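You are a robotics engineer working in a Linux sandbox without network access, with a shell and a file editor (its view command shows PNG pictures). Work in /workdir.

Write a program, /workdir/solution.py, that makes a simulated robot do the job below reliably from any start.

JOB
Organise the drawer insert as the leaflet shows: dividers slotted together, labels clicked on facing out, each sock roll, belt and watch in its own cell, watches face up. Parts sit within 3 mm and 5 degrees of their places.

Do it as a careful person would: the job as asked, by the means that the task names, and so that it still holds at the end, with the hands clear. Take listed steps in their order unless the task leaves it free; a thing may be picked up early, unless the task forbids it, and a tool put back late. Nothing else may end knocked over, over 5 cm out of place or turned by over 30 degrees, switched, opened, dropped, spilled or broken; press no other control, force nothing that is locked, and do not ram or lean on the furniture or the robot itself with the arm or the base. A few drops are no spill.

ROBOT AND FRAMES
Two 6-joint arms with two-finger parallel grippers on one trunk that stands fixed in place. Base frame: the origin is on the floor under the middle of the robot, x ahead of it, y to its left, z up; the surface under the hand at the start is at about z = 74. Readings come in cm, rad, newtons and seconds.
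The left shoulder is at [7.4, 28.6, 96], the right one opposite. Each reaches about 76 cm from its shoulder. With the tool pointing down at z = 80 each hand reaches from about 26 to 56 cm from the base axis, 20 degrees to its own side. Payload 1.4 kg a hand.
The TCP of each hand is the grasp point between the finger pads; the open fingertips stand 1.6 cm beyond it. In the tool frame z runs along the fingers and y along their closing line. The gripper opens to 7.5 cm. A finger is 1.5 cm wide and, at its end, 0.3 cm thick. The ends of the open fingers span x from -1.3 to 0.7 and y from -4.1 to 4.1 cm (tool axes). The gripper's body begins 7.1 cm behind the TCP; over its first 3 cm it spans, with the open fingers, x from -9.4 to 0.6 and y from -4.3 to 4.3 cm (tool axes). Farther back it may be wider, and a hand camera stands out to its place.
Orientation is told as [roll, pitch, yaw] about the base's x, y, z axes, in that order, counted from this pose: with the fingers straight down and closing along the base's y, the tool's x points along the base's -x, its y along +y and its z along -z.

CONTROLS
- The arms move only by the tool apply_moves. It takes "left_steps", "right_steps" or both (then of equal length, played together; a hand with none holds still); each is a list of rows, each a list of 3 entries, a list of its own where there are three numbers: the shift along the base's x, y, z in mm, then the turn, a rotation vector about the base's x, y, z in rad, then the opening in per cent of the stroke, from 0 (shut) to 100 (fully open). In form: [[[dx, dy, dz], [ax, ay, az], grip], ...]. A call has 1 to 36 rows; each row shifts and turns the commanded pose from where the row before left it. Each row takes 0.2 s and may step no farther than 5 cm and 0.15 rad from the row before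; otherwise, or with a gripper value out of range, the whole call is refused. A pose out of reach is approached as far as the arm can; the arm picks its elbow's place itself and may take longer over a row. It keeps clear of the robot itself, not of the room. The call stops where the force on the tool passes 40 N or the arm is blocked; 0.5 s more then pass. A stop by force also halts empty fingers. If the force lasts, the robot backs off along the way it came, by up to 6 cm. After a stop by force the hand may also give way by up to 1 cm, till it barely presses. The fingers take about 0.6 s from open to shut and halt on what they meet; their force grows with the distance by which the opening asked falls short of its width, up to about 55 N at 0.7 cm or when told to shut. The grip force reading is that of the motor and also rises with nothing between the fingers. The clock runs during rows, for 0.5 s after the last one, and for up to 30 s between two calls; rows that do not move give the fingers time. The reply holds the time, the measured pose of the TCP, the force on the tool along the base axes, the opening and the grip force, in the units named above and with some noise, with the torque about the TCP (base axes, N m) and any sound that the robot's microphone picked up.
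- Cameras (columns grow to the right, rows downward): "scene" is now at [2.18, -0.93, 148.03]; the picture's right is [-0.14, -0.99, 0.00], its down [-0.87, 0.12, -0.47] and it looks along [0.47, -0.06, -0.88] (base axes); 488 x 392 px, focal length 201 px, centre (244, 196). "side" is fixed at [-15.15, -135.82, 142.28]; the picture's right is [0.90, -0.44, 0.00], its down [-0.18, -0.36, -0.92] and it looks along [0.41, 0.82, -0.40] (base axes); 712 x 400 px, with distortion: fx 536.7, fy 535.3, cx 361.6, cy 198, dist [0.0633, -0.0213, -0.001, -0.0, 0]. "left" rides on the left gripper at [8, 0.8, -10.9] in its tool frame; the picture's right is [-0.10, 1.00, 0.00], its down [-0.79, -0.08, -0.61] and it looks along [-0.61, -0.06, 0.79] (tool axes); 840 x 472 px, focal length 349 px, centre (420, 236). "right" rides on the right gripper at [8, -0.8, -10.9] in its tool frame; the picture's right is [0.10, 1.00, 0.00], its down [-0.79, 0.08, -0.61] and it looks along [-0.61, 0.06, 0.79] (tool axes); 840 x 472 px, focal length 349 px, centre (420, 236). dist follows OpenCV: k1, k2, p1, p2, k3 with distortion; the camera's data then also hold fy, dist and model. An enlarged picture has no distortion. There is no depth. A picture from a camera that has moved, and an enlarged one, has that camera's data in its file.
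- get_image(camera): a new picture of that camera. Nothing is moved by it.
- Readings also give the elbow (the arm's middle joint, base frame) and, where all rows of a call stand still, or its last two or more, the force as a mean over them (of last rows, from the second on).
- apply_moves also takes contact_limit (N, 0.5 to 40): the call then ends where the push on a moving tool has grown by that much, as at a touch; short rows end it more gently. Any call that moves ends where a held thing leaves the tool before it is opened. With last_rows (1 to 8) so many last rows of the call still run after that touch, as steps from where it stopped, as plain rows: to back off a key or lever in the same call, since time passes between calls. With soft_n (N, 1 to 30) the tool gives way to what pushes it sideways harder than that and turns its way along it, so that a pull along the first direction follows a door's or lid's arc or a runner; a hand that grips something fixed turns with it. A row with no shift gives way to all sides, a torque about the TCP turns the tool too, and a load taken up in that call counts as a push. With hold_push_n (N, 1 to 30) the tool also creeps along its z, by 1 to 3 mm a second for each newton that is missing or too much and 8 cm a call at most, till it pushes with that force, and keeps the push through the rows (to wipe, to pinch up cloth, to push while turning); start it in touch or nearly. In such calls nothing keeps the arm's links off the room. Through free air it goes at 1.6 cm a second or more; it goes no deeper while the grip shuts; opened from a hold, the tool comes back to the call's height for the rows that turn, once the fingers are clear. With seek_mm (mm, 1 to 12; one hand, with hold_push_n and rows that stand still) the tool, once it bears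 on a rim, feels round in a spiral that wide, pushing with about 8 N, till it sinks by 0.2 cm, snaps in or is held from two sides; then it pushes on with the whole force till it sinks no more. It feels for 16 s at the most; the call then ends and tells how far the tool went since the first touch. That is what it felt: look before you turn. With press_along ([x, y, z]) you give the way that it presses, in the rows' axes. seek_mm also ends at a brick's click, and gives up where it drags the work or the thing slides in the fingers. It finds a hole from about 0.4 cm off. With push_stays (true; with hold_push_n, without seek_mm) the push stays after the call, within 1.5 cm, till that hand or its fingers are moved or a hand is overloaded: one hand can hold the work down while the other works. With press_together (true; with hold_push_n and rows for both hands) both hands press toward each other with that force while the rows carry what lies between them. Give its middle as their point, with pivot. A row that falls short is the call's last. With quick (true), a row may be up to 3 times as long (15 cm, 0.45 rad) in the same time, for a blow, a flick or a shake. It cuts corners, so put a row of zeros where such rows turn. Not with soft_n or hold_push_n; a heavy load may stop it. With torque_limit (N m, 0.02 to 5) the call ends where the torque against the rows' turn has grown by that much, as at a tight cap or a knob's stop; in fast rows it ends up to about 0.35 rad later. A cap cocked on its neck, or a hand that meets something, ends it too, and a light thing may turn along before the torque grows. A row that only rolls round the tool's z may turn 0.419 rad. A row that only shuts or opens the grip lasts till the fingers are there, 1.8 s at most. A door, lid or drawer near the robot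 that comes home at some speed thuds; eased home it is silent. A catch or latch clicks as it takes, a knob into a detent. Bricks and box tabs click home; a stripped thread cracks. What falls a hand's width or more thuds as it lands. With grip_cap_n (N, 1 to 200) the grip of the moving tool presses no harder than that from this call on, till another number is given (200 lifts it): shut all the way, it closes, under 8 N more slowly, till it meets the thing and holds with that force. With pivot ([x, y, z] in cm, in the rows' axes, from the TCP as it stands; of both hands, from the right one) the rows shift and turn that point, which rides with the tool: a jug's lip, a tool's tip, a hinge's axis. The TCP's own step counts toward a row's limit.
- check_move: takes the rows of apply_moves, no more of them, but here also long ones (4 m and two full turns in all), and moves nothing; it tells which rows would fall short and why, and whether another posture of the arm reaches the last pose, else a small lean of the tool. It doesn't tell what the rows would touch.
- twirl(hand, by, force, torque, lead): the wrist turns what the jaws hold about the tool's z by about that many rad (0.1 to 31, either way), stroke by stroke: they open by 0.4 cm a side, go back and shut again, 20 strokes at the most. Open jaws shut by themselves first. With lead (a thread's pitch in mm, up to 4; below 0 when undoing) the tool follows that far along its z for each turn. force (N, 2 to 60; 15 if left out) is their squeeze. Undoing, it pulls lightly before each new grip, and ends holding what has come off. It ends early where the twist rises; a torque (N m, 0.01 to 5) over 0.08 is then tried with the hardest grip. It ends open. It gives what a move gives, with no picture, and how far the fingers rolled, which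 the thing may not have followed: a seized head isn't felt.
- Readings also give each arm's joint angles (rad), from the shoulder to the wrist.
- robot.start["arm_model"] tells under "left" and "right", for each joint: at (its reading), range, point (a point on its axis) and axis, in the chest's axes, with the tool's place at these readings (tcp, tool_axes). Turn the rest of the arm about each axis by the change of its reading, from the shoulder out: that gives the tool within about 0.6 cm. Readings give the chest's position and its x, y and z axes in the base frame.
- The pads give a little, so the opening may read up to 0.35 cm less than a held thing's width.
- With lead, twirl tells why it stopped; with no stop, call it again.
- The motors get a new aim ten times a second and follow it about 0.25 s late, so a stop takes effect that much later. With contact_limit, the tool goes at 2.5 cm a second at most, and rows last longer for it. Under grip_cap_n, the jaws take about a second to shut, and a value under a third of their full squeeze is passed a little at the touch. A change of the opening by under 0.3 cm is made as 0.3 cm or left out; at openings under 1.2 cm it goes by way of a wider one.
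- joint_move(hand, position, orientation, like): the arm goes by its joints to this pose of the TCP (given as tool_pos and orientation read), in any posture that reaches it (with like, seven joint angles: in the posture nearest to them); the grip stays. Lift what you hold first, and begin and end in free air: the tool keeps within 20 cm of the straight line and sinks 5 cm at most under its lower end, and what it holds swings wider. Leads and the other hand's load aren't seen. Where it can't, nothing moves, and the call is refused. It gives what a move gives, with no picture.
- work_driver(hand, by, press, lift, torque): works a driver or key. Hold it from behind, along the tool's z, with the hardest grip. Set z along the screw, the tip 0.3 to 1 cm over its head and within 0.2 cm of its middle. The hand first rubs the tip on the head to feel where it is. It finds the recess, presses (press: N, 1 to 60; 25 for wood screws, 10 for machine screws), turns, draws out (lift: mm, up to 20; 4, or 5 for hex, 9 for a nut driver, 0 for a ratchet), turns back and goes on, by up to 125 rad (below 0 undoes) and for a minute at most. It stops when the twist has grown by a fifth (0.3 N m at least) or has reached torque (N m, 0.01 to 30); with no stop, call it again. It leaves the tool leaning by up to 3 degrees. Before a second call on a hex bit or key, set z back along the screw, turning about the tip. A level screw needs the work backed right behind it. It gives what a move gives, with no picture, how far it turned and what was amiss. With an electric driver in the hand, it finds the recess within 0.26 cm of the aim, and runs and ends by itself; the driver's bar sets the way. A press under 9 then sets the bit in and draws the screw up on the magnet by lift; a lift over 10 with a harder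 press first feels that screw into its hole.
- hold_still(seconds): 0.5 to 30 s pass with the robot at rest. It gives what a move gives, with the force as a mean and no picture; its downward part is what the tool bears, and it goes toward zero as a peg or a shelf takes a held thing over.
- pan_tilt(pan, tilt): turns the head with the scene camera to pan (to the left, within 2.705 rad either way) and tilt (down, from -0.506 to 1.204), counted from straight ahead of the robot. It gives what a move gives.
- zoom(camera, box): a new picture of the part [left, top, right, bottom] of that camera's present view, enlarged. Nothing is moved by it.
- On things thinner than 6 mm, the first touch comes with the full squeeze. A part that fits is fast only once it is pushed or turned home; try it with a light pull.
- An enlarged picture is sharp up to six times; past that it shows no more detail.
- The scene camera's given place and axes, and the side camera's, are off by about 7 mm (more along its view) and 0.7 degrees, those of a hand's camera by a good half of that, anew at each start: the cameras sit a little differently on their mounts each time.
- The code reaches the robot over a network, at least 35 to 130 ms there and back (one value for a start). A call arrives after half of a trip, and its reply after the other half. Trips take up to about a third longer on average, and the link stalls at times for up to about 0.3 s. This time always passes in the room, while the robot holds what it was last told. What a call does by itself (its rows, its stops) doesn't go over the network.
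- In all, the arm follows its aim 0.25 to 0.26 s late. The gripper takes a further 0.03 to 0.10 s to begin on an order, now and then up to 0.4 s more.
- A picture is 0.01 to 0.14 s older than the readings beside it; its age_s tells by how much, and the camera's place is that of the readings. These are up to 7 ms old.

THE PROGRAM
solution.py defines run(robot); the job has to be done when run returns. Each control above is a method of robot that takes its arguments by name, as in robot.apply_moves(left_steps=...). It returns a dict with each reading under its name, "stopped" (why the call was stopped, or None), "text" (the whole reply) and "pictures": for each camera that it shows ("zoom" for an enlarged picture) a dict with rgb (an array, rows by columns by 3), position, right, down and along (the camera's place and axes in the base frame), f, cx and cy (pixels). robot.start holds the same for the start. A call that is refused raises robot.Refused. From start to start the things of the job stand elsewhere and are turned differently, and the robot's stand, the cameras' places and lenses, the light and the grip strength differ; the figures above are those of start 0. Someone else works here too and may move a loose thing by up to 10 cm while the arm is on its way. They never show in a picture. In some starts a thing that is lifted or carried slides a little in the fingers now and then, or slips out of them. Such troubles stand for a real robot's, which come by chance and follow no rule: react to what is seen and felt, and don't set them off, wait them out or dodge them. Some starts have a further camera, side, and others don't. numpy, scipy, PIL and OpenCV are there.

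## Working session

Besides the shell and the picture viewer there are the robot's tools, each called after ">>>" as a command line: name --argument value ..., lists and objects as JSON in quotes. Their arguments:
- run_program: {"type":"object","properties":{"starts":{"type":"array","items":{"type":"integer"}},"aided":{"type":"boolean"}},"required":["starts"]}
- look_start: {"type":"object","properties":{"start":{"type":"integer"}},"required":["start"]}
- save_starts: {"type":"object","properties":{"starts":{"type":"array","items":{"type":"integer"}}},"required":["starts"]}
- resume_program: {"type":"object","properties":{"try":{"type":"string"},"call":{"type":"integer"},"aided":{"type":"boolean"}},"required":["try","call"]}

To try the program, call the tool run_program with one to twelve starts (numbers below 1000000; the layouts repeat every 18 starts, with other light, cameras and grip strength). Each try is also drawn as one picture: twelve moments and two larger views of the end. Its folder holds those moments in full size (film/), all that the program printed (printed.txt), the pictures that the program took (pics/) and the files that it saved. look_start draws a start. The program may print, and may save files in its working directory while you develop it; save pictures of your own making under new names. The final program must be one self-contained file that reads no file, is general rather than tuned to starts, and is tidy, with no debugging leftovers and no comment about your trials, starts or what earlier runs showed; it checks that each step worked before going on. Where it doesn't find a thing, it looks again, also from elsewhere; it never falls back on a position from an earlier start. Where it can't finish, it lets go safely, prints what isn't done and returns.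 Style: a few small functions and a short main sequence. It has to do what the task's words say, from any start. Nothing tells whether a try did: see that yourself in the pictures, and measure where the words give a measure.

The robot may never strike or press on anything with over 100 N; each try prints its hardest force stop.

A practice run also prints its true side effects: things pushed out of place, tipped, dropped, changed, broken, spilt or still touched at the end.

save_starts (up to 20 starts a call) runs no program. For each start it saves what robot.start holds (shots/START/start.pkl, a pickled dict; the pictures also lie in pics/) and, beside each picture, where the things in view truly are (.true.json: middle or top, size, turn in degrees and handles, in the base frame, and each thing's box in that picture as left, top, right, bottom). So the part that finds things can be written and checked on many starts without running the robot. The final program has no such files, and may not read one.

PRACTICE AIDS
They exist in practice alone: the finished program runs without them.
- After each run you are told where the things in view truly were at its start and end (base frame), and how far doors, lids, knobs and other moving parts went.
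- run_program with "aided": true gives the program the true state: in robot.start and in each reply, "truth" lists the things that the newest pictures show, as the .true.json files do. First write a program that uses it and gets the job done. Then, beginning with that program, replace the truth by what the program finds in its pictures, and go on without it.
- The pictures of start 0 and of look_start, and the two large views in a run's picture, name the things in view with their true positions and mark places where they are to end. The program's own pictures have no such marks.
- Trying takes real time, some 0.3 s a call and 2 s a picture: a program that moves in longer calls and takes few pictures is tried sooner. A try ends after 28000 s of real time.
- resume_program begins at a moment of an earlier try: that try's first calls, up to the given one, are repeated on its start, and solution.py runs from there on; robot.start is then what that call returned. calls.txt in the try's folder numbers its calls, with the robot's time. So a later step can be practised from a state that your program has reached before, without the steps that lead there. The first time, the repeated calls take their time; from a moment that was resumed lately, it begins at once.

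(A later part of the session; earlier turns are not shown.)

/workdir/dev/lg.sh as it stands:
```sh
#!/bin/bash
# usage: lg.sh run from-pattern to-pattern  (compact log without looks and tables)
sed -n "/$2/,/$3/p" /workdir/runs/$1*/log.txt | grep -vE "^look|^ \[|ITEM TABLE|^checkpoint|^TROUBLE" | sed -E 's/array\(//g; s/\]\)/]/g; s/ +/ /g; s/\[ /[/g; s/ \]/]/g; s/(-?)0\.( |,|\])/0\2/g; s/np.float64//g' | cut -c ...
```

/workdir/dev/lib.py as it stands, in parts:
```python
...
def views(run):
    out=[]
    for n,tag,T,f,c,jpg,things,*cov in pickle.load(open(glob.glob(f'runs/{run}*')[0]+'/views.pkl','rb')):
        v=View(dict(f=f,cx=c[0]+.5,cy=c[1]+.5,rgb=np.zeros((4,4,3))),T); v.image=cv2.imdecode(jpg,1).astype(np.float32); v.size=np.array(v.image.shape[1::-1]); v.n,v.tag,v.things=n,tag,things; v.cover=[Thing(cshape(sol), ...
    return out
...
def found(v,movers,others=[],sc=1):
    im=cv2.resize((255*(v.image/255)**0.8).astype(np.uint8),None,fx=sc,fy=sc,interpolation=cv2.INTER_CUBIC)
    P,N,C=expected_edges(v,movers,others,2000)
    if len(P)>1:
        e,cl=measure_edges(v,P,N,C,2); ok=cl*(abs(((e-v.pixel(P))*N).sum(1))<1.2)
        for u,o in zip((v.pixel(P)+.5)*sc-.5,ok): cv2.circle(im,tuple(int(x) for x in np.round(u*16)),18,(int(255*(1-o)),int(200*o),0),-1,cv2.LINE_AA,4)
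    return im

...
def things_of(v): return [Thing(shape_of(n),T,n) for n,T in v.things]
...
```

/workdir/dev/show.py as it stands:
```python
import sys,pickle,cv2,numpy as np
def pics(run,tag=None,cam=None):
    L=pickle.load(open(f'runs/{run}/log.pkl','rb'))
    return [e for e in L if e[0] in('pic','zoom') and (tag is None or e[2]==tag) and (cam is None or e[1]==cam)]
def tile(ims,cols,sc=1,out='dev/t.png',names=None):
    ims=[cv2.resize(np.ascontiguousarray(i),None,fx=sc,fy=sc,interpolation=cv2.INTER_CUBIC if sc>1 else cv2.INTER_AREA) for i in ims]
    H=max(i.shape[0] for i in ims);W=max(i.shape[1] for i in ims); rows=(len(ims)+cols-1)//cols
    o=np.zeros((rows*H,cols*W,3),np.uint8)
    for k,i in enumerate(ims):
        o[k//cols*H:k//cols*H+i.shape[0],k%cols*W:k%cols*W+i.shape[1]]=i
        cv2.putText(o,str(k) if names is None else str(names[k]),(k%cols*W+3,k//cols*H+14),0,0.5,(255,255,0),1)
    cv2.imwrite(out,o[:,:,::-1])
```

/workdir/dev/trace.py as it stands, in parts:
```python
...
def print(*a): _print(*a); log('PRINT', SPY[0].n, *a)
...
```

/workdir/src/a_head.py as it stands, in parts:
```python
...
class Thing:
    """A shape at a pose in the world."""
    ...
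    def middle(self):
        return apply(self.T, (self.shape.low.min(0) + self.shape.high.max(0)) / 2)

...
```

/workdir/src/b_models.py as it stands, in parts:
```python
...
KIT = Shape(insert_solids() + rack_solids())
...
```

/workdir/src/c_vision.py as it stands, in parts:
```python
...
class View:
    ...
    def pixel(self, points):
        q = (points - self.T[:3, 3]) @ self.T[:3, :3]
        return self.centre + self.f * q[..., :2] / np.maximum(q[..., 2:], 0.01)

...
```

```bash
cd /workdir && ls runs/023_start22 | head -50; dev/lg.sh 023_start22 "found white sock" "XXXX" 190 | head -150
```

```text
calls.pkl
calls.txt
ck_121_front_long_divider.pkl
ck_152_right_short_divider.pkl
ck_189_middle_short_divider.pkl
ck_225_left_short_divider.pkl
ck_308_pink_label.pkl
ck_375_green_label.pkl
ck_480_yellow_label.pkl
ck_543_white_sock.pkl
ck_635_grey_sock.pkl
ck_655_black_sock.pkl
ck_683_pink_sock.pkl
ck_704_teal_sock.pkl
ck_742_red_sock.pkl
ck_849_grey_sock.pkl
ck_87_back_long_divider.pkl
ck_956_grey_sock.pkl
film
film.png
log.txt
pics
printed.txt
solution.py
views.pkl
 found white sock 1.4 ([6.55, -21.95, 0], 170)
 found grey sock 1.7 ([-10.85, -30.6 , 0], 0)
 found black sock 1.5 ([6.1, -39.4, 0], 0)
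 found pink sock 3.0 ([-0.45, -22. , 0], 90)
 found teal sock 2.9 ([14.55, -33.35, 0], 10)
 found red sock 3.2 ([-2.3 , -40.85, 0], 170)
 found black belt 1.1 ([10.8, -49.6, -0.8], 0)
 found brown belt 1.2 ([-11.15, -21.9 , 0], 0)
 found cream belt 2.1 ([-2.3 , -30.85, 0], 0)
 found gold watch 1.5 ([15.4, -24.5, 0], 40)
 found blue watch 1.7 ([-14.8, -40.9, 0], 90)
 found red watch 1.8 ([6.25, -30.65, 0], 0)
MOVE white sock 498 left 5.6 from [6.55 -21.95 0] [yaw -10 lean 41] to [8. 11.25 1.4] [yaw -0 lean 41] set_down t 962.6
 refine white sock 0.8 0.42 [0.53 -0.27 -9.95] [-0.04 -0.11 0 0.11 0.09 0.23] at [6.51 -22.06 0]
 picked 514 width 5.5 of 5.6 force 16.2 [0.14 -0.26 0.41]
 measure white sock (0.68, [-0.08, -0.08, -0.02], [-0.3, 0.7, 0.1]) (0.58, [-0.08, -0.08, -0.02], [-0.3, 0.7, 0.1])
 set down [-0.06 0.02 0] [0.16 0.38 0.04]
 refine white sock -3.1 0.19 [1.6 -0.13 39.79] [1.55 -0.16 -0.01 0.08 0.04 40.91] at [9.55 11.09 0.79]
PRINT 524 white sock: it is not where it was
 found white sock -0.1 ([8.5 , 11.55, 0.8], 0)
MOVE grey sock 543 right 4.9 from [-10.85 -30.6 0] [yaw 90 lean 41] to [0 11.25 0.95] [yaw 90 lean 41] set_down t 1134.4
 refine grey sock -2.8 0.21 [0.53 1.6 0] [0.41 1.58 -0.01 0.28 -0.03 -4.78] at [-10.44 -29.02 -0.01]
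PRINT 547 grey sock: it is not where it was
 found grey sock 1.9 ([-10.85, -30.75, 0], 0)
MOVE grey sock 566 right 4.9 from [-10.85 -30.75 0] [yaw 90 lean 41] to [0 11.25 0.95] [yaw 90 lean 41] set_down t 1193.9
 refine grey sock -2.7 0.37 [0.13 1.6 0] [-0.11 1.66 -0.05 0.42 0 0.65] at [-10.96 -29.09 -0.05]
PRINT 570 grey sock: it is not where it was
 found grey sock 2.1 ([-10.85, -30.75, 0], 0)
MOVE grey sock 589 right 4.9 from [-10.85 -30.75 0] [yaw 90 lean 41] to [0 11.25 0.95] [yaw 90 lean 41] set_down t 1253.7
 refine grey sock -2.8 0.18 [-0.4 1.2 -79.59] [-0.72 1.12 -0.05 0.04 -0.46 -77.64] at [-11.57 -29.63 -0.05]
PRINT 593 grey sock: it is not where it was
 found grey sock 1.9 ([-10.85, -30.85, 0], 0)
MOVE grey sock 612 right 4.9 from [-10.85 -30.85 0] [yaw 90 lean 41] to [0 11.25 0.95] [yaw 90 lean 41] set_down t 1313.9
 refine grey sock -3.0 0.79 [0 0.93 0] [-0.14 0.18 -0.11 -0.46 0.88 0.26] at [-10.99 -30.67 -0.11]
PRINT 616 grey sock: it is not where it was
 found grey sock 1.9 ([-10.85, -30.75, 0], 0)
MOVE black sock 635 right 4.9 from [6.1 -39.4 0] [yaw 90 lean 28] to [-8. 11.25 1.4] [yaw 90 lean 28] set_down t 1373.6
 refine black sock 1.0 0.92 [0 0.27 0] [-0.08 -0.32 0.03 -0.74 -0.23 6.49] at [6.02 -39.72 0.03]
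 picked 645 width 4.77 of 4.9 force 16.4 [0.07 -0.12 0.02]
 measure black sock (0.67, [0.16, 0.08, 0], [1.6, 0.2, -0.5]) (0.54, [0.16, -0.03, 0.06], [-0.3, 0.2, -0.3])
 set down [-0.02 0.06 0.03] [-0.13 0.03 0]
 refine black sock 1.6 0.25 [0 1.2 59.69] [0.04 1.13 0.04 0.16 0.36 56.6] at [-7.96 12.38 0.84]
MOVE pink sock 655 left 4.9 from [-0.45 -22. 0] [yaw -0 lean 35] to [8. 3.75 0.95] [yaw -90 lean 35] set_down t 1098.2
 refine pink sock 1.5 0.9 [0.53 0 0] [-0.07 -0.21 -0.04 -1.94 0.24 2.55] at [-0.52 -22.21 -0.04]
 picked 671 width 4.7 of 4.9 force 16.6 [0 -0.02 0.3]
 measure pink sock (0.69, [0.07, -0.03, 0.1], [-1.5, -0.7, -0.9]) (0.6, [0.07, -0.03, 0.1], [-1.5, -0.7, -0.9])
 set down [-0.04 0.15 0.03] [0.17 0.19 0.1]
 refine pink sock 2.1 0.81 [0 -0.53 0] [-0.06 0.05 -0.01 -0.28 0.37 2.24] at [7.94 3.8 0.79]
MOVE teal sock 683 right 5.6 from [14.55 -33.35 0] [yaw 10 lean 28] to [0 3.75 0.95] [yaw -0 lean 28] set_down t 1432.5
 refine teal sock 2.3 0.41 [0 0.27 19.9] [-0.69 0.16 0.01 2.91 0.71 13.78] at [13.86 -33.19 0.01]
 picked 690 width 5.54 of 5.6 force 16.0 [-0.01 -0.04 0.04]
 measure teal sock (0.68, [-0.27, 0.03, 0.17], [0.2, -0.1, -1.]) (0.46, [-0.46, 0.01, 0.17], [-0.1, 5.9, -0.7])
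 set down [0.1 0.22 0.14] [0.29 -0.27 0.16]
 refine teal sock 1.1 0.31 [1.2 -0.27 -9.95] [0.94 -0.06 0 0.13 0.01 -1.77] at [0.94 3.69 0.8]
MOVE red sock 704 right 4.9 from [-2.3 -40.85 0] [yaw -100 lean 20] to [-8. 3.75 0.95] [yaw 90 lean 20] set_down t 1530.3
 refine red sock 2.8 0.88 [-0.27 0.13 0] [-0.31 0.21 0.07 0.64 0.51 3.87] at [-2.61 -40.64 0.07]
 picked 711 width 4.82 of 4.9 force 16.7 [-0.07 -0.08 -0.02]
 measure red sock (0.57, [-0.04, 0.05, -0.02], [2.6, 0 , -0.3]) (0.46, [-0.04, 0.05, -0.03], [2.2, 0.1, -0.3])
 set down [0.13 -0.03 -0.07] [-0.19 -0.51 -0.11]
 refine red sock -1.8 0.26 [0.13 0.4 79.59] [0.23 0.2 -0.03 0.58 0.29 74.27] at [-7.77 3.95 0.77]
PRINT 723 red sock: it is not where it was
 found red sock 2.9 ([-7.5 , 4.05, 0.8], 0)
 found grey sock 0.8 ([-10.85, -30.75, 0], 0)
MOVE grey sock 757 right 4.9 from [-10.85 -30.75 0] [yaw 90 lean 41] to [0 11.25 0.95] [yaw 90 lean 41] set_down t 1647.5
 refine grey sock -3.4 0.22 [0.13 1.6 9.95] [-0.05 1.75 -0.07 -0.76 -0.48 5.71] at [-10.9 -29. -0.07]
PRINT 761 grey sock: it is not where it was
 found grey sock 0.8 ([-10.85, -30.75, 0], 0)
MOVE grey sock 780 right 4.9 from [-10.85 -30.75 0] [yaw 90 lean 41] to [0 11.25 0.95] [yaw 90 lean 41] set_down t 1706.3
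 refine grey sock -3.3 0.28 [0.13 1.6 9.95] [-0.04 1.47 -0.01 0.2 0.05 5.53] at [-10.89 -29.28 -0.01]
PRINT 784 grey sock: it is not where it was
 found grey sock 0.8 ([-10.85, -30.85, 0], 0)
MOVE grey sock 803 right 4.9 from [-10.85 -30.85 0] [yaw 90 lean 41] to [0 11.25 0.95] [yaw 90 lean 41] set_down t 1765.4
 refine grey sock -3.4 0.42 [-0.13 1.6 9.95] [-0.11 1.52 -0.02 1.12 -0.22 2.83] at [-10.96 -29.33 -0.02]
PRINT 807 grey sock: it is not where it was
 found grey sock 0.8 ([-10.85, -30.75, 0], 0)
MOVE grey sock 826 right 4.9 from [-10.85 -30.75 0] [yaw 90 lean 41] to [0 11.25 0.95] [yaw 90 lean 41] set_down t 1824.5
 refine grey sock -3.3 0.37 [-0.13 1.6 9.95] [-0.15 1.71 -0.02 0.27 0.11 1.59] at [-11. -29.04 -0.02]
PRINT 830 grey sock: it is not where it was
 found grey sock 0.9 ([-10.85, -30.75, 0], 0)
 found grey sock 0.8 ([-10.85, -30.75, 0], 0)
MOVE grey sock 864 right 4.9 from [-10.85 -30.75 0] [yaw 90 lean 41] to [0 11.25 0.95] [yaw 90 lean 41] set_down t 1917.2
 refine grey sock -3.4 0.45 [-0.13 1.6 9.95] [-0.15 1.48 0.01 0.5 0.12 1.36] at [-11. -29.27 0.01]
PRINT 868 grey sock: it is not where it was
 found grey sock 0.9 ([-10.85, -30.85, 0], 0)
MOVE grey sock 887 right 4.9 from [-10.85 -30.85 0] [yaw 90 lean 41] to [0 11.25 0.95] [yaw 90 lean 41] set_down t 1975.2
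 refine grey sock -3.4 0.42 [-0.27 1.6 9.95] [-0.15 1.68 0 0.48 0.18 1.71] at [-11. -29.17 0]
PRINT 891 grey sock: it is not where it was
 found grey sock 0.9 ([-10.85, -30.75, 0], 0)
MOVE grey sock 910 right 4.9 from [-10.85 -30.75 0] [yaw 90 lean 41] to [0 11.25 0.95] [yaw 90 lean 41] set_down t 2033.4
 refine grey sock -3.2 0.4 [-0.13 1.6 9.95] [-0.12 1.7 -0.04 0.34 -0.02 1.05] at [-10.97 -29.05 -0.04]
PRINT 914 grey sock: it is not where it was
 found grey sock 0.8 ([-10.85, -30.85, 0], 0)
MOVE grey sock 933 right 4.9 from [-10.85 -30.85 0] [yaw 90 lean 41] to [0 11.25 0.95] [yaw 90 lean 41] set_down t 2091.9
 refine grey sock -3.3 0.28 [0.13 1.6 9.95] [-0.11 1.82 -0.06 -0.41 -0.14 5.21] at [-10.96 -29.03 -0.06]
PRINT 937 grey sock: it is not where it was
 found grey sock 0.9 ([-10.85, -30.75, 0], 0)
PRINT 956 Stopping: a step could not be finished
PRINT 957 Not done: grey sock, black belt, brown belt, cream belt, gold watch, blue watch, red watch
```

```bash
cd /workdir && cat dev/lib.py dev/v1.py dev/v2.py dev/ck.py dev/s4.py; cat runs/023_start22/printed.txt | tail -30
```

```text
import sys,pickle,glob,json,time,os
os.chdir('/workdir'); sys.path.insert(0,'/workdir/dev')
for _f in sorted(glob.glob('/workdir/src/[a-y]_*.py')): exec(compile(open(_f).read(),_f,'exec'))
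from show import pics,tile
from scipy.optimize import least_squares
np.set_printoptions(precision=2,suppress=True,linewidth=170)
def load_pic(path):
    p=json.load(open(path+'.json')); p['rgb']=cv2.imread(path+'.png')[:,:,::-1].copy(); return p
def overlay(view,movers,others=[],sc=1,col=(255,0,0),im=None,gamma=0.75):
    if im is None: im=cv2.resize((255*(view.image/255)**gamma).astype(np.uint8),None,fx=sc,fy=sc,interpolation=cv2.INTER_CUBIC)
    P=expected_edges(view,movers,others,3000)[0]
    for u in (view.pixel(P)+0.5)*sc-0.5: cv2.circle(im,tuple(int(x) for x in np.round(u*16)),11,col,-1,cv2.LINE_AA,4)
    return im
def render(view,things,k=2):
    W,H=view.size//k; uv=np.stack(np.meshgrid(np.arange(W),np.arange(H)),-1).reshape(-1,2)*float(k)
    return (np.exp(cast(view,things,uv)[1])-12).clip(0,255).reshape(H,W,3).astype(np.uint8)
def views(run):
    out=[]
    for n,tag,T,f,c,jpg,things,*cov in pickle.load(open(glob.glob(f'runs/{run}*')[0]+'/views.pkl','rb')):
        v=View(dict(f=f,cx=c[0]+.5,cy=c[1]+.5,rgb=np.zeros((4,4,3))),T); v.image=cv2.imdecode(jpg,1).astype(np.float32); v.size=np.array(v.image.shape[1::-1]); v.n,v.tag,v.things=n,tag,things; v.cover=[Thing(cshape(sol),U) for U,sol in cov[0]] if cov else []; out.append(v)
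    return out
def rack(): return [Thing(KIT)]+[Thing(LONG if y<26 else SHORT,shift(2,y,2)) for y in RACK_Y]
def found(v,movers,others=[],sc=1):
    im=cv2.resize((255*(v.image/255)**0.8).astype(np.uint8),None,fx=sc,fy=sc,interpolation=cv2.INTER_CUBIC)
    P,N,C=expected_edges(v,movers,others,2000)
    if len(P)>1:
        e,cl=measure_edges(v,P,N,C,2); ok=cl*(abs(((e-v.pixel(P))*N).sum(1))<1.2)
        for u,o in zip((v.pixel(P)+.5)*sc-.5,ok): cv2.circle(im,tuple(int(x) for x in np.round(u*16)),18,(int(255*(1-o)),int(200*o),0),-1,cv2.LINE_AA,4)
    return im

_CS={}
def cshape(sol):
    k=np.vstack(sol).tobytes()
    if k not in _CS: _CS[k]=Shape([(c,BLACK) for c in sol],50)
    return _CS[k]
def shape_of(n): return LABELS[n][0] if n in LABELS else ITEMS[n][0] if n in ITEMS else LONG if 'long' in n else SHORT
def things_of(v): return [Thing(shape_of(n),T,n) for n,T in v.things]
def log(*a): pass
def keep(*a): pass
exec(open('/workdir/dev/lib.py').read())
V=[v for v in views(sys.argv[1]) if v.tag==sys.argv[2]]
sel=[int(a) for a in sys.argv[3:]] or range(len(V))
print(len(V),[(k,V[k].n) for k in sel])
tile([cv2.resize((255*(V[k].image/255)**.8).astype(np.uint8),(600,int(600*V[k].size[1]/V[k].size[0]))) for k in sel],3)
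exec(open('/workdir/dev/lib.py').read())
V=[v for v in views(sys.argv[1]) if v.tag==sys.argv[2] and v.n in map(int,sys.argv[3:])]
print([v.n for v in V])
ims=[]
for v in V:
    th=things_of(v)
    ims.append(found(v,[Thing(KIT)]+th if v.tag=='look' else th,[] if v.tag=='look' else [Thing(KIT)]))
tile(ims,2)
exec(open('/workdir/dev/mock.py').read())
import io
def load_ck(path):
    class U(pickle.Unpickler):
        def persistent_load(s,p): return None if p[0] in 'RN' else globals()[p[1]] if p[0]=='G' else globals()[p[1]][p[2]][0]
    return U(open(path,'rb')).load()
exec(open('dev/lib.py').read()); exec(open('dev/scn.py').read())
XS=pickle.load(open('dev/sceneX.pkl','rb'))
names=['white sock','grey sock','black sock','pink sock','teal sock','red sock','black belt','brown belt','cream belt','gold watch']
def true_items(s):
    W,t=truth(s); out=[]
    for n,(k,p,yaw,tilt) in zip(names,t[6:]):
        h={'s':2.38,'b':1.5,'w':2.2}[n.split()[1][0]]; out.append(Thing(ITEMS[n][0],frame(rz((yaw+90)*DEG),p-[0,0,h]),n))
    return out
def feats(c): L=np.log(c+12); return np.stack([L.mean(-1),L[...,0]-L[...,1],L[...,2]-L[...,1]],-1)
def stats(v,things,R):
    uv=np.stack(np.meshgrid(np.arange(0,v.size[0],3.),np.arange(0,v.size[1],3.)),-1).reshape(-1,2)
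    d,c,i=cast(v,rack()+things,uv); obs=sample(v.image,uv); e=np.exp(c)-12
    mat=norm(e-MAT)<1; wood=(norm(e-WOOD)<1)
    g=np.median((e/obs)[mat|wood],0); obs=obs*g
    for n,m in (('mat',mat),('wood',wood),('felt',norm(e-FELT)<1),('rim',norm(e-WHITE)<1)):
        if m.sum()>20: R.setdefault(n,[]).append(np.median(obs[m],0))
    for k,t in enumerate(things):
        for j,(_,paint) in enumerate(t.shape.solids):
            sh=e.sum(1)/np.sum(paint); same=(i==6+k)&(norm(e/sh[:,None]-paint)<1)
            for tag,m in (('top',same&(sh>0.9)&(sh<1.01)),('side',same&(sh<0.75)&(sh>0.4))):
                if m.sum()>8: R.setdefault((t.name,j,tag),[]).append(np.median(obs[m],0))
if __name__=='__main__':
    R={};H={}
    for s in range(18):
        P=survey(s); stats(View(P[3],XS[s]@camera_pose(P[3])),true_items(s),R)
    TT=pickle.load(open('dev/items3.pkl','rb'))
    for v in views('014'):
        if v.tag=='zoom': stats(v,[Thing(ITEMS[n][0],T,n) for n,T in TT.items()],H)
    for k in list(R)+[k for k in H if k not in R]:
        print(k,*[(np.median(D[k],0).round(),feats(np.array(D[k])).std(0)) if k in D else '-' for D in (R,H)])
white sock: it is not where it was
grey sock: it is not where it was
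grey sock: it is not where it was
grey sock: it is not where it was
grey sock: it is not where it was
red sock: it is not where it was
grey sock: it is not where it was
grey sock: it is not where it was
grey sock: it is not where it was
grey sock: it is not where it was
grey sock: it is not where it was
grey sock: it is not where it was
grey sock: it is not where it was
grey sock: it is not where it was
Stopping: a step could not be finished
Not done: grey sock, black belt, brown belt, cream belt, gold watch, blue watch, red watch
```

```bash
cd /workdir && cat > dev/v4.py <<'E'
exec(open('/workdir/dev/lib.py').read())
V=[v for v in views(sys.argv[1]) if v.tag==sys.argv[2] and (len(sys.argv)<4 or v.n in map(int,sys.argv[3:]))]
print([v.n for v in V])
ims=[]
for v in V:
    th=things_of(v)
    im=found(v,th,[Thing(KIT)])
    c=v.pixel(th[0].middle()).astype(int); x0=np.clip(c[0]-200,0,v.size[0]-400); y0=np.clip(c[1]-150,0,max(0,v.size[1]-300))
    im=im[y0:y0+300,x0:x0+400].copy(); cv2.putText(im,str(v.n)+' '+th[0].name,(5,18),0,0.6,(255,255,0),2); ims.append(im)
tile(ims,4)
E
python dev/v4.py 023_start22 refine 510 524 547 616 641 655 667 683 686 704 707 723; grep -n "refine" -B1 runs/023_start22/log.txt | grep look | cut -c1-30 | head -20
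```

```text
[524, 547, 616, 655, 683, 704, 707, 723]
208-look 506 left share 0.69 a
214-look 524 left share 0.72 a
231-look 547 right share 0.52 
247-look 570 right share 0.64 
263-look 593 right share 0.68 
279-look 616 right share 0.64 
296-look 639 right share 0.39 
302-look 655 right share 0.66 
307-look 662 left share 0.75 a
313-look 683 left share 0.71 a
317-look 687 right share 0.08 
323-look 704 right share 0.50 
327-look 707 right share 0.11 
333-look 723 right share 0.60 
361-look 761 right share 0.57 
377-look 784 right share 0.58 
393-look 807 right share 0.54 
409-look 830 right share 0.54 
437-look 868 right share 0.61 
453-look 891 right share 0.59 
```

```bash
cd /workdir && python dev/v4.py 023_start22 refine 506 524 547 616 639 655 662 683 687 704 707 723
```

```text
[506, 524, 547, 616, 639, 655, 662, 683, 687, 704, 707, 723]
```

View /workdir/dev/t.png

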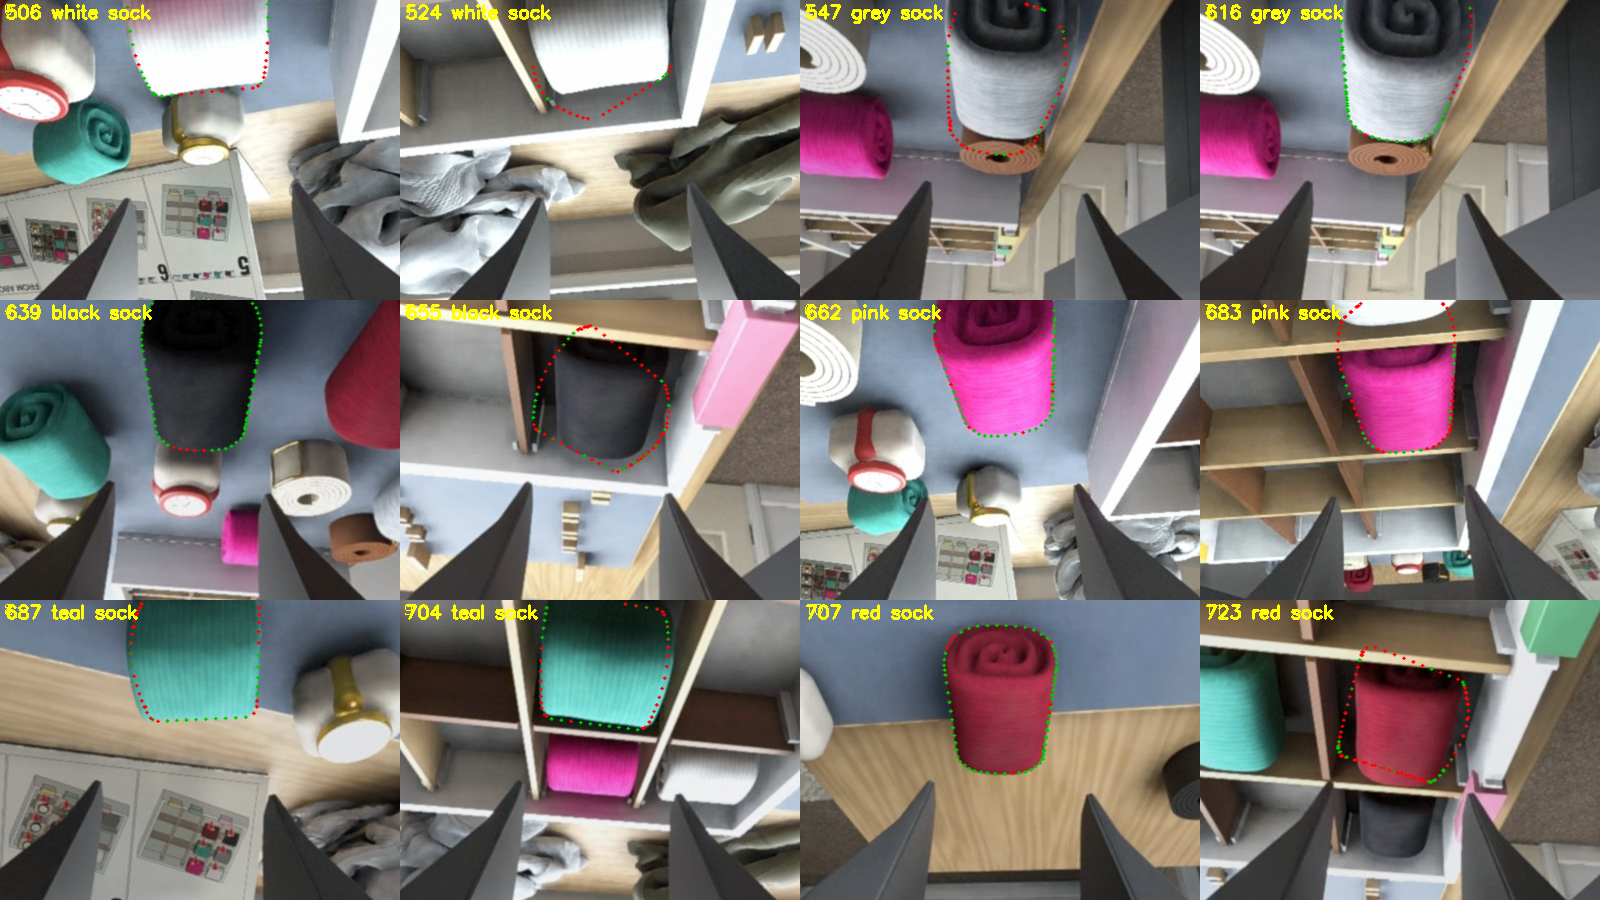

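```bash
cd /workdir && dev/lg.sh 023_start21 "found red watch" "XXXX" 170 | grep -v "found grey\|MOVE grey\|refine grey" | head -90
```

```text
 found red watch 2.6 ([6.45, -30.85, 0], 0)
MOVE white sock 416 left 5.6 from [6.45 -22. 0] [yaw -10 lean 41] to [8. 11.25 1.4] [yaw -0 lean 41] set_down t 801.4
 refine white sock 2.3 0.68 [0.13 0 9.95] [-0.16 0.15 0.03 1.66 -0.13 8.43] at [6.29 -21.85 0.03]
 picked 435 width 5.54 of 5.6 force 16.5 [-0.1 0.14 -0.17]
PRINT 435 white sock: no free way for the left arm; trying again
PRINT 435 white sock: no free way for the left arm; trying again
PRINT 435 white sock: no free way for the left arm; trying again
PRINT 435 white sock: no free way for the left arm
 measure white sock (0.17, [0.1 , -0.05, 0.05], [-0.5, -1.5, -0.2]) (0.44, [0.84, -0.12, 0.04], [0.8, -1.3, -1.7])
 set down [-0.13 0.04 0.07] [0.21 0.05 0]
 found white sock 3.1 ([6.35, -22.1 , 0], 170)
MOVE white sock 465 left 5.6 from [6.35 -22.1 0] [yaw -10 lean 41] to [8. 11.25 1.4] [yaw -0 lean 41] set_down t 930.6
 refine white sock 2.3 0.77 [0.27 0 -9.95] [-0.27 0.07 0.11 -0.36 -0.13 -3.6] at [6.08 -22.03 0.11]
 picked 479 width 5.51 of 5.6 force 17.8 [0.34 -0.25 0.07]
 measure white sock (0.42, [0.4 , -0.07, 0.04], [-0.2, -1.1, 0]) (0.06, [-2.88, 0.01, 0.88], [-0.1, 36.6, 0])
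 set down [0.27 0 0.25] [0.01 -0.02 0.13]
 refine white sock -4.2 0.22 [1.47 -0.13 49.74] [1.71 -0.32 0.01 0.12 0.01 47.04] at [9.71 10.93 0.81]
PRINT 491 white sock: it is not where it was
 found white sock -0.9 ([8.4 , 11.35, 0.8], 0)
PRINT 511 white sock: it was not found
 found white sock -0.8 ([8.4 , 11.35, 0.8], 0)
PRINT 526 white sock: it was not found
 found white sock -0.8 ([8.4 , 11.35, 0.8], 0)
PRINT 541 white sock: it was not found
PRINT 545 grey sock: it is not where it was
 found white sock -0.8 ([8.4 , 11.35, 0.8], 0)
PRINT 568 grey sock: it is not where it was
 found white sock -0.8 ([8.4 , 11.35, 0.8], 0)
PRINT 591 grey sock: it is not where it was
 found white sock -0.9 ([8.4 , 11.35, 0.8], 0)
PRINT 614 grey sock: it is not where it was
 found white sock -0.9 ([8.4 , 11.35, 0.8], 0)
MOVE black sock 633 right 4.9 from [6.45 -39.7 0] [yaw -80 lean 20] to [-8. 11.25 1.4] [yaw 90 lean 20] set_down t 1346.2
 refine black sock 2.1 0.94 [-0.13 0.13 0] [-0.04 0.14 -0.01 0.42 -0.69 -3.81] at [6.41 -39.56 -0.01]
 picked 646 width 4.76 of 4.9 force 16.5 [-0.06 0.03 -0.05]
 measure black sock (0.72, [0.02, 0 , 0.04], [1.7, -0.4, -0.4]) (0.62, [0.01, 0 , 0.04], [1.4, -0.3, -0.5])
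 set down [-0.03 -0.03 -0.09] [-0.02 0.23 0.21]
 refine black sock -0.5 0.27 [-0.4 -0.13 -39.79] [-0.33 -0.04 0.02 0.22 -0.26 -37.4] at [-8.33 11.21 0.82]
PRINT 663 black sock: it is not where it was
 found white sock -0.9 ([8.4 , 11.35, 0.8], 0)
 found black sock 2.1 ([-7.9 , 11.55, 0.8], 10)
MOVE pink sock 681 left 4.9 from [-2.2 -22. 0] [yaw -100 lean 28] to [8. 3.75 0.95] [yaw -90 lean 28] set_down t 1033.6
 refine pink sock 2.4 0.97 [0 -0.4 0] [-0.04 -0.06 0.02 -0.15 -0.33 4.41] at [-2.24 -22.06 0.02]
 picked 697 width 4.73 of 4.9 force 15.6 [-0.07 -0.01 0.01]
 measure pink sock (0.58, [-0.07, -0.16, 0.08], [-2.7, 0.9, -1.3]) (0.5, [-0.07, -0.18, 0.07], [-2.9, 0.9, -1.4])
 set down [-0.07 1.28 1.11] [2.63 -0.33 0.78]
PRINT 713 pink sock: it has caught on something; trying again
 measure pink sock (0.2, [0.04, 0.1 , -0.04], [0.3, -0.1, -0.6]) (0.17, [-0.05, -1.44, -0.87], [-5.6, 0.2, -0.5])
 set down [-0.09 1.1 0.92] [2.26 -0.36 0.62]
PRINT 729 pink sock: it has caught on something; trying again
 measure pink sock (0.17, [0.07, 0.13, 0.03], [3.9, -0.1, -0.2]) (0.17, [0.02, -2.42, -0.9], [-19.6, -0.2, -0.5])
 set down [0.3 0.13 0.48] [-0.03 -0.45 0.04]
 refine pink sock 2.2 0.27 [-0.53 1.2 -79.59] [-0.33 1.06 -0.01 0.24 -0.03 -76.42] at [7.67 4.81 0.79]
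MOVE teal sock 743 right 4.9 from [16.75 -20.95 0] [yaw 90 lean 35] to [0 3.75 0.95] [yaw 90 lean 35] set_down t 1452.7
 refine teal sock 1.4 0.12 [-0.27 1.6 -79.59] [-0.36 1.18 -0.06 -0.2 -0.07 -77.05] at [16.39 -19.77 -0.06]
 picked 766 width 0.0 of 4.9 force 19.6 [1.57 0.88 1.46]
PRINT 766 teal sock: the fingers did not catch it
 found white sock -1.8 ([9. , 12.45, 0.8], 0)
 found teal sock 4.1 ([13.45, -22.2 , 0], 160)
MOVE teal sock 784 right 4.9 from [13.45 -22.2 0] [yaw 70 lean 20] to [0 3.75 0.95] [yaw 90 lean 20] set_down t 1633.2
 refine teal sock 2.2 0.8 [0.13 0.4 9.95] [-0.05 -0.16 0.05 -0.62 -0.14 5.66] at [13.4 -22.36 0.05]
 picked 800 width 4.73 of 4.9 force 15.8 [0.26 0.09 -0.04]
 measure teal sock (0.52, [0.02, 0.02, -0.09], [-0.4, -0.3, -1.1]) (0.5, [-0.01, -0.01, -0.14], [-2. , 0.1, -1.1])
 set down [0.23 0.93 0.17] [1.96 -0.6 0.44]
 refine teal sock -1.6 0.18 [-0.4 1.6 -69.64] [-0.62 1.67 -0.01 -0.37 -0.14 -69.67] at [-0.62 5.42 0.79]
PRINT 818 teal sock: it is not where it was
 found white sock -2.2 ([9. , 12.45, 0.8], 0)
 found teal sock 2.9 ([0.6 , 4.25, 0.8], 0)
MOVE red sock 837 right 4.9 from [-5.15 -38.95 0] [yaw 50 lean 20] to [-8. 3.75 0.95] [yaw 90 lean 20] set_down t 1729.3
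 refine red sock 2.3 0.27 [0.53 1.33 -79.59] [0.39 1.21 -0.02 0.03 0.77 -87.16] at [-4.76 -37.74 -0.02]
 picked 859 width 0.0 of 4.9 force 23.2 [0.31 0.01 0.05]
PRINT 859 red sock: the fingers did not catch it
 found white sock -2.2 ([9. , 12.45, 0.8], 0)
 found red sock 3.3 ([-8.25, -36.05, 0], 110)
MOVE red sock 877 right 5.6 from [-8.25 -36.05 0] [yaw 110 lean 0] to [-8. 3.75 0.95] [yaw -0 lean 0] set_down t 1819.2
 refine red sock 2.7 0.66 [0 0.13 0] [-0.13 -0.01 0.07 -0.05 0.35 4.13] at [-8.38 -36.06 0.07]
 picked 895 width 5.51 of 5.6 force 16.3 [0.01 0.06 0.25]
 measure red sock (0.57, [0.17, -0.11, -0.08], [-0.7, -2.9, -1.2]) (0.37, [-0.09, 0 , 0.14], [-0.5, 0 , 0.4])
 set down [-0.36 0.03 3.41] [1.05 0.39 -0.09]
PRINT 911 red sock: it has caught on something; trying again
 measure red sock (0.75, [0.29, 0.02, 0.27], [-0.5, -10 , 0.3]) (0.55, [0.08, -0.01, 0], [-0.1, 0.7, 0.5])
PRINT 915 red sock: a pose is out of reach of the right arm; trying again
PRINT 916 red sock: a pose is out of reach of the right arm; trying again
PRINT 916 red sock: a pose is out of reach of the right arm
 measure red sock (0.7, [-0.05, 0.16, 0.02], [2.3, 0.6, -0.2]) (0.62, [-0.03, 0.06, 0.01], [-0.2, -0.1, -0.1])
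 set down [0.22 -0.31 0.31] [-1.18 -0.33 0.14]
 found white sock -2.2 ([9. , 12.45, 0.8], 0)
 found red sock 3.4 ([-8.05, -36.35, 0], 110)
MOVE red sock 950 right 5.6 from [-8.05 -36.35 0] [yaw 110 lean 0] to [-8. 3.75 0.95] [yaw -0 lean 0] set_down t 1960.9
 refine red sock 2.5 0.69 [0 0.27 -9.95] [-0.14 -0.08 0.11 -0.2 0.48 0.09] at [-8.19 -36.43 0.11]
```

```bash
cd /workdir && dev/lg.sh 023_start29 "found white sock" "XXXX" 170 | head -75
```

```text
 found white sock 2.4 ([6.55, -22. , 0], 170)
 found grey sock 2.5 ([-10.75, -30.75, 0], 0)
 found black sock 1.8 ([6.65, -39.5 , 0], 0)
 found pink sock 3.0 ([-2.1, -22. , 0], 170)
 found teal sock 3.5 ([14.25, -37.1 , 0], 160)
 found red sock 3.4 ([-2.1, -39.6, 0], 10)
 found black belt 2.1 ([16.45, -48.55, -0.8], 0)
 found brown belt 1.7 ([-11.15, -22. , 0], 0)
 found cream belt 2.6 ([-2.3 , -30.85, 0], 0)
 found gold watch 2.2 ([14.35, -24.8 , 0], 100)
 found blue watch 0.7 ([-13.1, -45.5, -0.8], 150)
 found red watch 2.5 ([6.45, -30.75, 0], 0)
MOVE white sock 579 right 4.9 from [6.55 -22. 0] [yaw 80 lean 20] to [0 -3.75 0.95] [yaw 90 lean 20] set_down t 1127.3
 refine white sock -1.3 0.89 [0 0.4 0] [-0.12 -0.25 0.12 -0.82 -0.1 4.04] at [6.43 -22.25 0.12]
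PRINT 583 white sock: it is not where it was
 found white sock 2.4 ([6.55, -22. , 0], 170)
MOVE white sock 601 right 4.9 from [6.55 -22. 0] [yaw 80 lean 20] to [0 -3.75 0.95] [yaw 90 lean 20] set_down t 1213.9
 refine white sock -1.1 0.93 [0 0.4 0] [-0.12 -0.24 0.12 -0.82 0 3.95] at [6.43 -22.24 0.12]
PRINT 605 white sock: it is not where it was
 found white sock 2.3 ([6.55, -22. , 0], 170)
MOVE white sock 623 right 4.9 from [6.55 -22. 0] [yaw 80 lean 20] to [0 -3.75 0.95] [yaw 90 lean 20] set_down t 1274.1
 refine white sock -2.5 0.88 [0 0.4 0] [-0.1 -0.24 0.14 -0.71 0.1 4.02] at [6.45 -22.24 0.14]
PRINT 627 white sock: it is not where it was
 found white sock 2.4 ([6.55, -22. , 0], 170)
MOVE white sock 645 right 4.9 from [6.55 -22. 0] [yaw 80 lean 20] to [0 -3.75 0.95] [yaw 90 lean 20] set_down t 1334.8
 refine white sock -1.5 0.86 [0.13 0.4 0] [-0.12 -0.25 0.14 -0.84 0.07 4.] at [6.43 -22.25 0.14]
PRINT 649 white sock: it is not where it was
 found white sock 2.4 ([6.55, -22. , 0], 170)
MOVE grey sock 667 right 4.9 from [-10.75 -30.75 0] [yaw 90 lean 20] to [0 -3.75 0.95] [yaw 90 lean 20] set_down t 1395.3
 refine grey sock -0.5 0.57 [0 0.53 0] [-0.23 0.08 -0.11 -0.48 -0.1 0.01] at [-10.98 -30.67 -0.11]
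PRINT 671 grey sock: it is not where it was
 found grey sock 2.5 ([-10.85, -30.75, 0], 0)
MOVE grey sock 690 right 4.9 from [-10.85 -30.75 0] [yaw 90 lean 20] to [0 -3.75 0.95] [yaw 90 lean 20] set_down t 1458.6
 refine grey sock -0.6 0.64 [0.13 0.53 0] [-0.15 0.06 -0.1 -0.33 0.92 0.38] at [-11. -30.69 -0.1]
PRINT 694 grey sock: it is not where it was
 found grey sock 2.5 ([-10.85, -30.75, 0], 0)
MOVE grey sock 713 right 4.9 from [-10.85 -30.75 0] [yaw 90 lean 20] to [0 -3.75 0.95] [yaw 90 lean 20] set_down t 1522.4
 refine grey sock -0.6 0.22 [0.27 0.53 -9.95] [0.17 0.52 0.02 -0.16 0.07 -8.61] at [-10.68 -30.23 0.02]
PRINT 717 grey sock: it is not where it was
 found grey sock 2.5 ([-10.85, -30.75, 0], 0)
MOVE grey sock 736 right 4.9 from [-10.85 -30.75 0] [yaw 90 lean 20] to [0 -3.75 0.95] [yaw 90 lean 20] set_down t 1586.3
 refine grey sock -0.5 0.63 [0.13 0.53 0] [-0.15 0.08 -0.1 -0.3 1. 0.31] at [-11. -30.67 -0.1]
PRINT 740 grey sock: it is not where it was
 found grey sock 2.6 ([-10.85, -30.75, 0], 0)
MOVE black sock 759 right 4.9 from [6.65 -39.5 0] [yaw 90 lean 28] to [-8. 11.25 1.4] [yaw 90 lean 28] set_down t 1650.6
 refine black sock 0.0 0.88 [-0.27 0 9.95] [-0.2 -0.22 0.02 -0.61 -0.13 6.22] at [6.45 -39.72 0.02]
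 picked 768 width 4.73 of 4.9 force 20.4 [0.11 -0.09 0.06]
 measure black sock (0.66, [0.01, 0.01, 0.09], [0.1, 0.2, -0.1]) (0.59, [-0.03, 0.14, 0.03], [1.2, 0.6, 0.1])
 set down [-0.19 -0.16 -0.21] [-0.29 0.22 0.15]
 refine black sock 0.6 0.34 [0.67 0.53 59.69] [0.73 0.54 0 0.07 0.2 59.85] at [-7.27 11.79 0.8]
MOVE pink sock 779 left 5.6 from [-2.1 -22. 0] [yaw -10 lean 41] to [8. 3.75 0.95] [yaw -0 lean 41] set_down t 1089.0
 refine pink sock 2.0 0.37 [0.93 -0.13 9.95] [0.23 -0.09 -0.01 0.72 -0.2 14.21] at [-1.87 -22.09 -0.01]
PRINT 786 pink sock: a pose is out of reach of the left arm
 found pink sock 2.9 ([-2.1, -22. , 0], 170)
MOVE pink sock 806 left 5.6 from [-2.1 -22. 0] [yaw -10 lean 41] to [8. 3.75 0.95] [yaw -0 lean 41] set_down t 1734.9
 refine pink sock 2.0 0.49 [0.93 -0.13 9.95] [0.05 -0.08 -0.02 0.86 -0.26 13.49] at [-2.05 -22.08 -0.02]
PRINT 814 pink sock: a pose is out of reach of the left arm
 found pink sock 2.9 ([-2.1, -22. , 0], 170)
MOVE pink sock 834 left 5.6 from [-2.1 -22. 0] [yaw -10 lean 41] to [8. 3.75 0.95] [yaw -0 lean 41] set_down t 1820.1
 refine pink sock 2.0 0.35 [0.93 -0.13 9.95] [0.31 -0.14 -0.02 0.41 -0.09 14.46] at [-1.79 -22.14 -0.02]
PRINT 842 pink sock: a pose is out of reach of the left arm
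 found pink sock 2.9 ([-2.1, -22. , 0], 170)
MOVE pink sock 862 left 5.6 from [-2.1 -22. 0] [yaw -10 lean 41] to [8. 3.75 0.95] [yaw -0 lean 41] set_down t 1904.2
 refine pink sock 2.0 0.23 [1.2 -0.4 -9.95] [1.1 -0.3 0.02 0.33 0.04 -5.85] at [-1. -22.3 0.02]
 picked 878 width 5.61 of 5.6 force 17.7 [0.04 0.03 0.08]
 measure pink sock (0.24, [0.14, 0.03, -0.08], [0.4, -2.2, -0.2]) (0.29, [-1.68, -0.18, 0.1], [-0.6, 11.9, 1.1])
 set down [0.06 -0.03 0.18] [0.06 -0.16 -0.09]
 refine pink sock 0.3 0.2 [-1.33 0.13 -19.9] [-1.49 0.03 -0.02 0.09 0.01 -13.53] at [6.51 3.78 0.78]
NO PLAN pink sock [[-0.97 -0.24 0 6.51]
MOVE teal sock 891 right 4.9 from [14.25 -37.1 0] [yaw 70 lean 46] to [0 3.75 0.95] [yaw 90 lean 46] set_down t 1962.2
 refine teal sock 1.3 0.17 [0.27 1.6 -79.59] [0.08 1.23 -0.07 -0.41 0.24 -82.19] at [14.33 -35.87 -0.07]
 picked 914 width 0.0 of 4.9 force 14.6 [1.66 -0.27 1.72]
PRINT 914 teal sock: the fingers did not catch it
 found teal sock 3.7 ([12.5 , -38.75, 0], 160)
MOVE teal sock 932 right 4.9 from [12.5 -38.75 0] [yaw 70 lean 35] to [0 3.75 0.95] [yaw 90 lean 35] set_down t 2106.1
```

```bash
cd /workdir && cat dev/c1.py; sed -n '/MOVE pink sock 681/,/MOVE teal/p' runs/023_start21/log.txt | cut -c1-170 | head -30; python dev/c1.py 023_start21 697 715 | cut -c1-200
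```

```text
import pickle,sys,numpy as np
np.set_printoptions(precision=2,suppress=True,linewidth=170)
C=pickle.load(open(f'/workdir/runs/{sys.argv[1]}/calls.pkl','rb')); a,b=int(sys.argv[2]),int(sys.argv[3])
for n,name,kw,r in C:
    if a<=n<=b:
        s='right' if 'right_steps' in kw or kw.get('hand')=='right' else 'left' if 'left_steps' in kw or kw.get('hand')=='left' else None
        if not s: print(n,name,kw.get('camera','')); continue
        rows=kw.get(s+'_steps',[[[0,0,0],[0,0,0],0]])
        print(n,'%.1f'%r['time'],s[0],len(rows),'d',np.sum([x[0] for x in rows],0).round(1),(np.sum([x[1] for x in rows],0)*57.3).round(1),'g%.1f'%(rows[-1][2]*.075),'->',np.array(r[s+'_tool_pos']),'F',np.array(r[s+'_wrist_force']).round(),'w',r[s+'_width'],r[s+'_grasp_force'],r.get('stopped') or '',r.get('heard') or '')
MOVE pink sock 681 left 4.9 from [ -2.2 -22.    0. ] [yaw -100 lean 28] to [8.   3.75 0.95] [yaw -90 lean 28] set_down t 1033.6
look 685 right share 0.63 at [ -8.   -37.01  25.21] moved [0. 0. 0.] [-0.   -0.01  0.  ] t 0.2
look 689 left share 0.61 at [ -1.85 -21.45   9.96] moved [-0.    0.01  0.  ] [-0.    0.01 -0.  ] t 0.1
  refine pink sock 2.4 0.97 [ 0.  -0.4  0. ] [-0.04 -0.06  0.02 -0.15 -0.33  4.41] at [ -2.24 -22.06   0.02]
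  picked 697 width 4.73 of 4.9 force 15.6 [-0.07 -0.01  0.01]
look 700 left share 0.19 at [ 7.8   4.17 11.1 ] moved [0. 0. 0.] [0. 0. 0.] t 0.1
  measure pink sock (0.58, array([-0.07, -0.16,  0.08]), array([-2.7,  0.9, -1.3])) (0.5, array([-0.07, -0.18,  0.07]), array([-2.9,  0.9, -1.4]))
  set down [-0.07  1.28  1.11] [ 2.63 -0.33  0.78]
PRINT 713 pink sock: it has caught on something; trying again
look 716 left share 0.19 at [ 7.74  4.01 10.18] moved [0. 0. 0.] [0. 0. 0.] t 0.1
  measure pink sock (0.2, array([ 0.04,  0.1 , -0.04]), array([ 0.3, -0.1, -0.6])) (0.17, array([-0.05, -1.44, -0.87]), array([-5.6,  0.2, -0.5]))
  set down [-0.09  1.1   0.92] [ 2.26 -0.36  0.62]
PRINT 729 pink sock: it has caught on something; trying again
look 732 left share 0.22 at [ 7.83  3.56 10.18] moved [0. 0. 0.] [0. 0. 0.] t 0.1
  measure pink sock (0.17, array([0.07, 0.13, 0.03]), array([ 3.9, -0.1, -0.2])) (0.17, array([ 0.02, -2.42, -0.9 ]), array([-19.6,  -0.2,  -0.5]))
  set down [0.3  0.13 0.48] [-0.03 -0.45  0.04]
look 743 left share 0.18 at [ 7.99  4.54 11.51] moved [0. 0. 0.] [0. 0. 0.] t 0.1
  refine pink sock 2.2 0.27 [ -0.53   1.2  -79.59] [ -0.33   1.06  -0.01   0.24  -0.03 -76.42] at [7.67 4.81 0.79]
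checkpoint pink_sock 743
MOVE teal sock 743 right 4.9 from [ 16.75 -20.95   0.  ] [yaw 90 lean 35] to [0.   3.75 0.95] [yaw 90 lean 35] set_down t 1452.7
697 1476.1 l 1 d [0. 0. 0.] [0. 0. 0.] g0.0 -> [ 36.64 -17.31  79.98] F [ 4. -4. -0.] w 4.73 15.6  
698 1478.9 l 11 d [-1.2  1.7 60.9] [0. 0. 0.] g0.0 -> [ 36.51 -17.07  85.64] F [-0.  0. -3.] w 4.73 16.6  
699 1482.6 l 15 d [111.1 274.1  -0.7] [4.  0.2 5.8] g0.0 -> [47.71  9.66 86.44] F [ 6. -2.  0.] w 4.73 16.4  
700 get_image left
701 zoom scene
702 zoom right
703 1486.0 l 8 d [ -0.3  -1.8 -60.5] [ 3.7 -0.5  1.8] g0.0 -> [47.7   9.44 83.77] F [ 2.  2. 10.] w 4.73 16.2  
704 1487.4 l 4 d [-0.4  0.6 -2.4] [ 0.3 -0.1 -0.5] g0.0 -> [47.73  9.43 83.76] F [ 1.  2. 10.] w 4.73 16.3  
705 1488.8 l 4 d [-0.1  0.2 -1.4] [ 0.2 -0.   0. ] g0.0 -> [47.76  9.49 83.72] F [ 2.  2. 11.] w 4.73 16.3  
706 1490.2 l 4 d [-0.5  0.4 -1.8] [ 0.2 -0.  -0.1] g0.0 -> [47.77  9.48 83.7 ] F [ 1.  2. 12.] w 4.73 16.5  
707 1491.6 l 4 d [-0.5  0.4 -1.8] [ 0.2 -0.  -0.1] g0.0 -> [47.8   9.48 83.65] F [ 2.  1. 13.] w 4.73 15.8  
708 1493.0 l 4 d [-0.9  0.2 -2.4] [ 0.3  0.1 -0.1] g0.0 -> [47.8   9.48 83.61] F [ 0.  2. 14.] w 4.73 16.3  
709 1494.3 l 4 d [-0.8 -0.1 -1.7] [ 0.2  0.  -0.1] g0.0 -> [47.83  9.48 83.58] F [ 2.  1. 14.] w 4.73 16.6  
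710 1495.7 l 4 d [-0.7  0.1 -1.7] [ 0.2  0.  -0.1] g0.0 -> [47.85  9.51 83.53] F [ 4.  3. 15.] w 4.73 16.1  
711 1498.1 l 9 d [ -1.8  -0.2 -21.1] [ 0.2 -0.1 -0.2] g0.0 -> [47.8  10.75 81.28] F [-5.  6. 14.] w 4.76 17.5  
712 1499.5 l 4 d [  9.4 -10.3  10.1] [-2.6 -0.9 -0.1] g0.0 -> [47.86 10.72 81.34] F [-6.  7. 12.] w 4.76 17.7  
713 1500.9 l 4 d [-13.3   4.6 -11.3] [ 0.8  2.1 -0.1] g0.0 -> [47.8  10.7  81.28] F [ 0.  4. 16.] w 4.76 17.2  
714 1503.7 l 11 d [ 5.9 -2.7 96.9] [-0.9 -2.1 -0. ] g0.0 -> [47.14  9.52 86.04] F [ 1. -0. -3.] w 4.76 18.1  
715 1505.1 l 4 d [  4.3   5.4 -23.1] [0.8 2.1 0.9] g0.0 -> [47.66  9.43 85.45] F [-5.  2. -2.] w 4.76 17.5  
```

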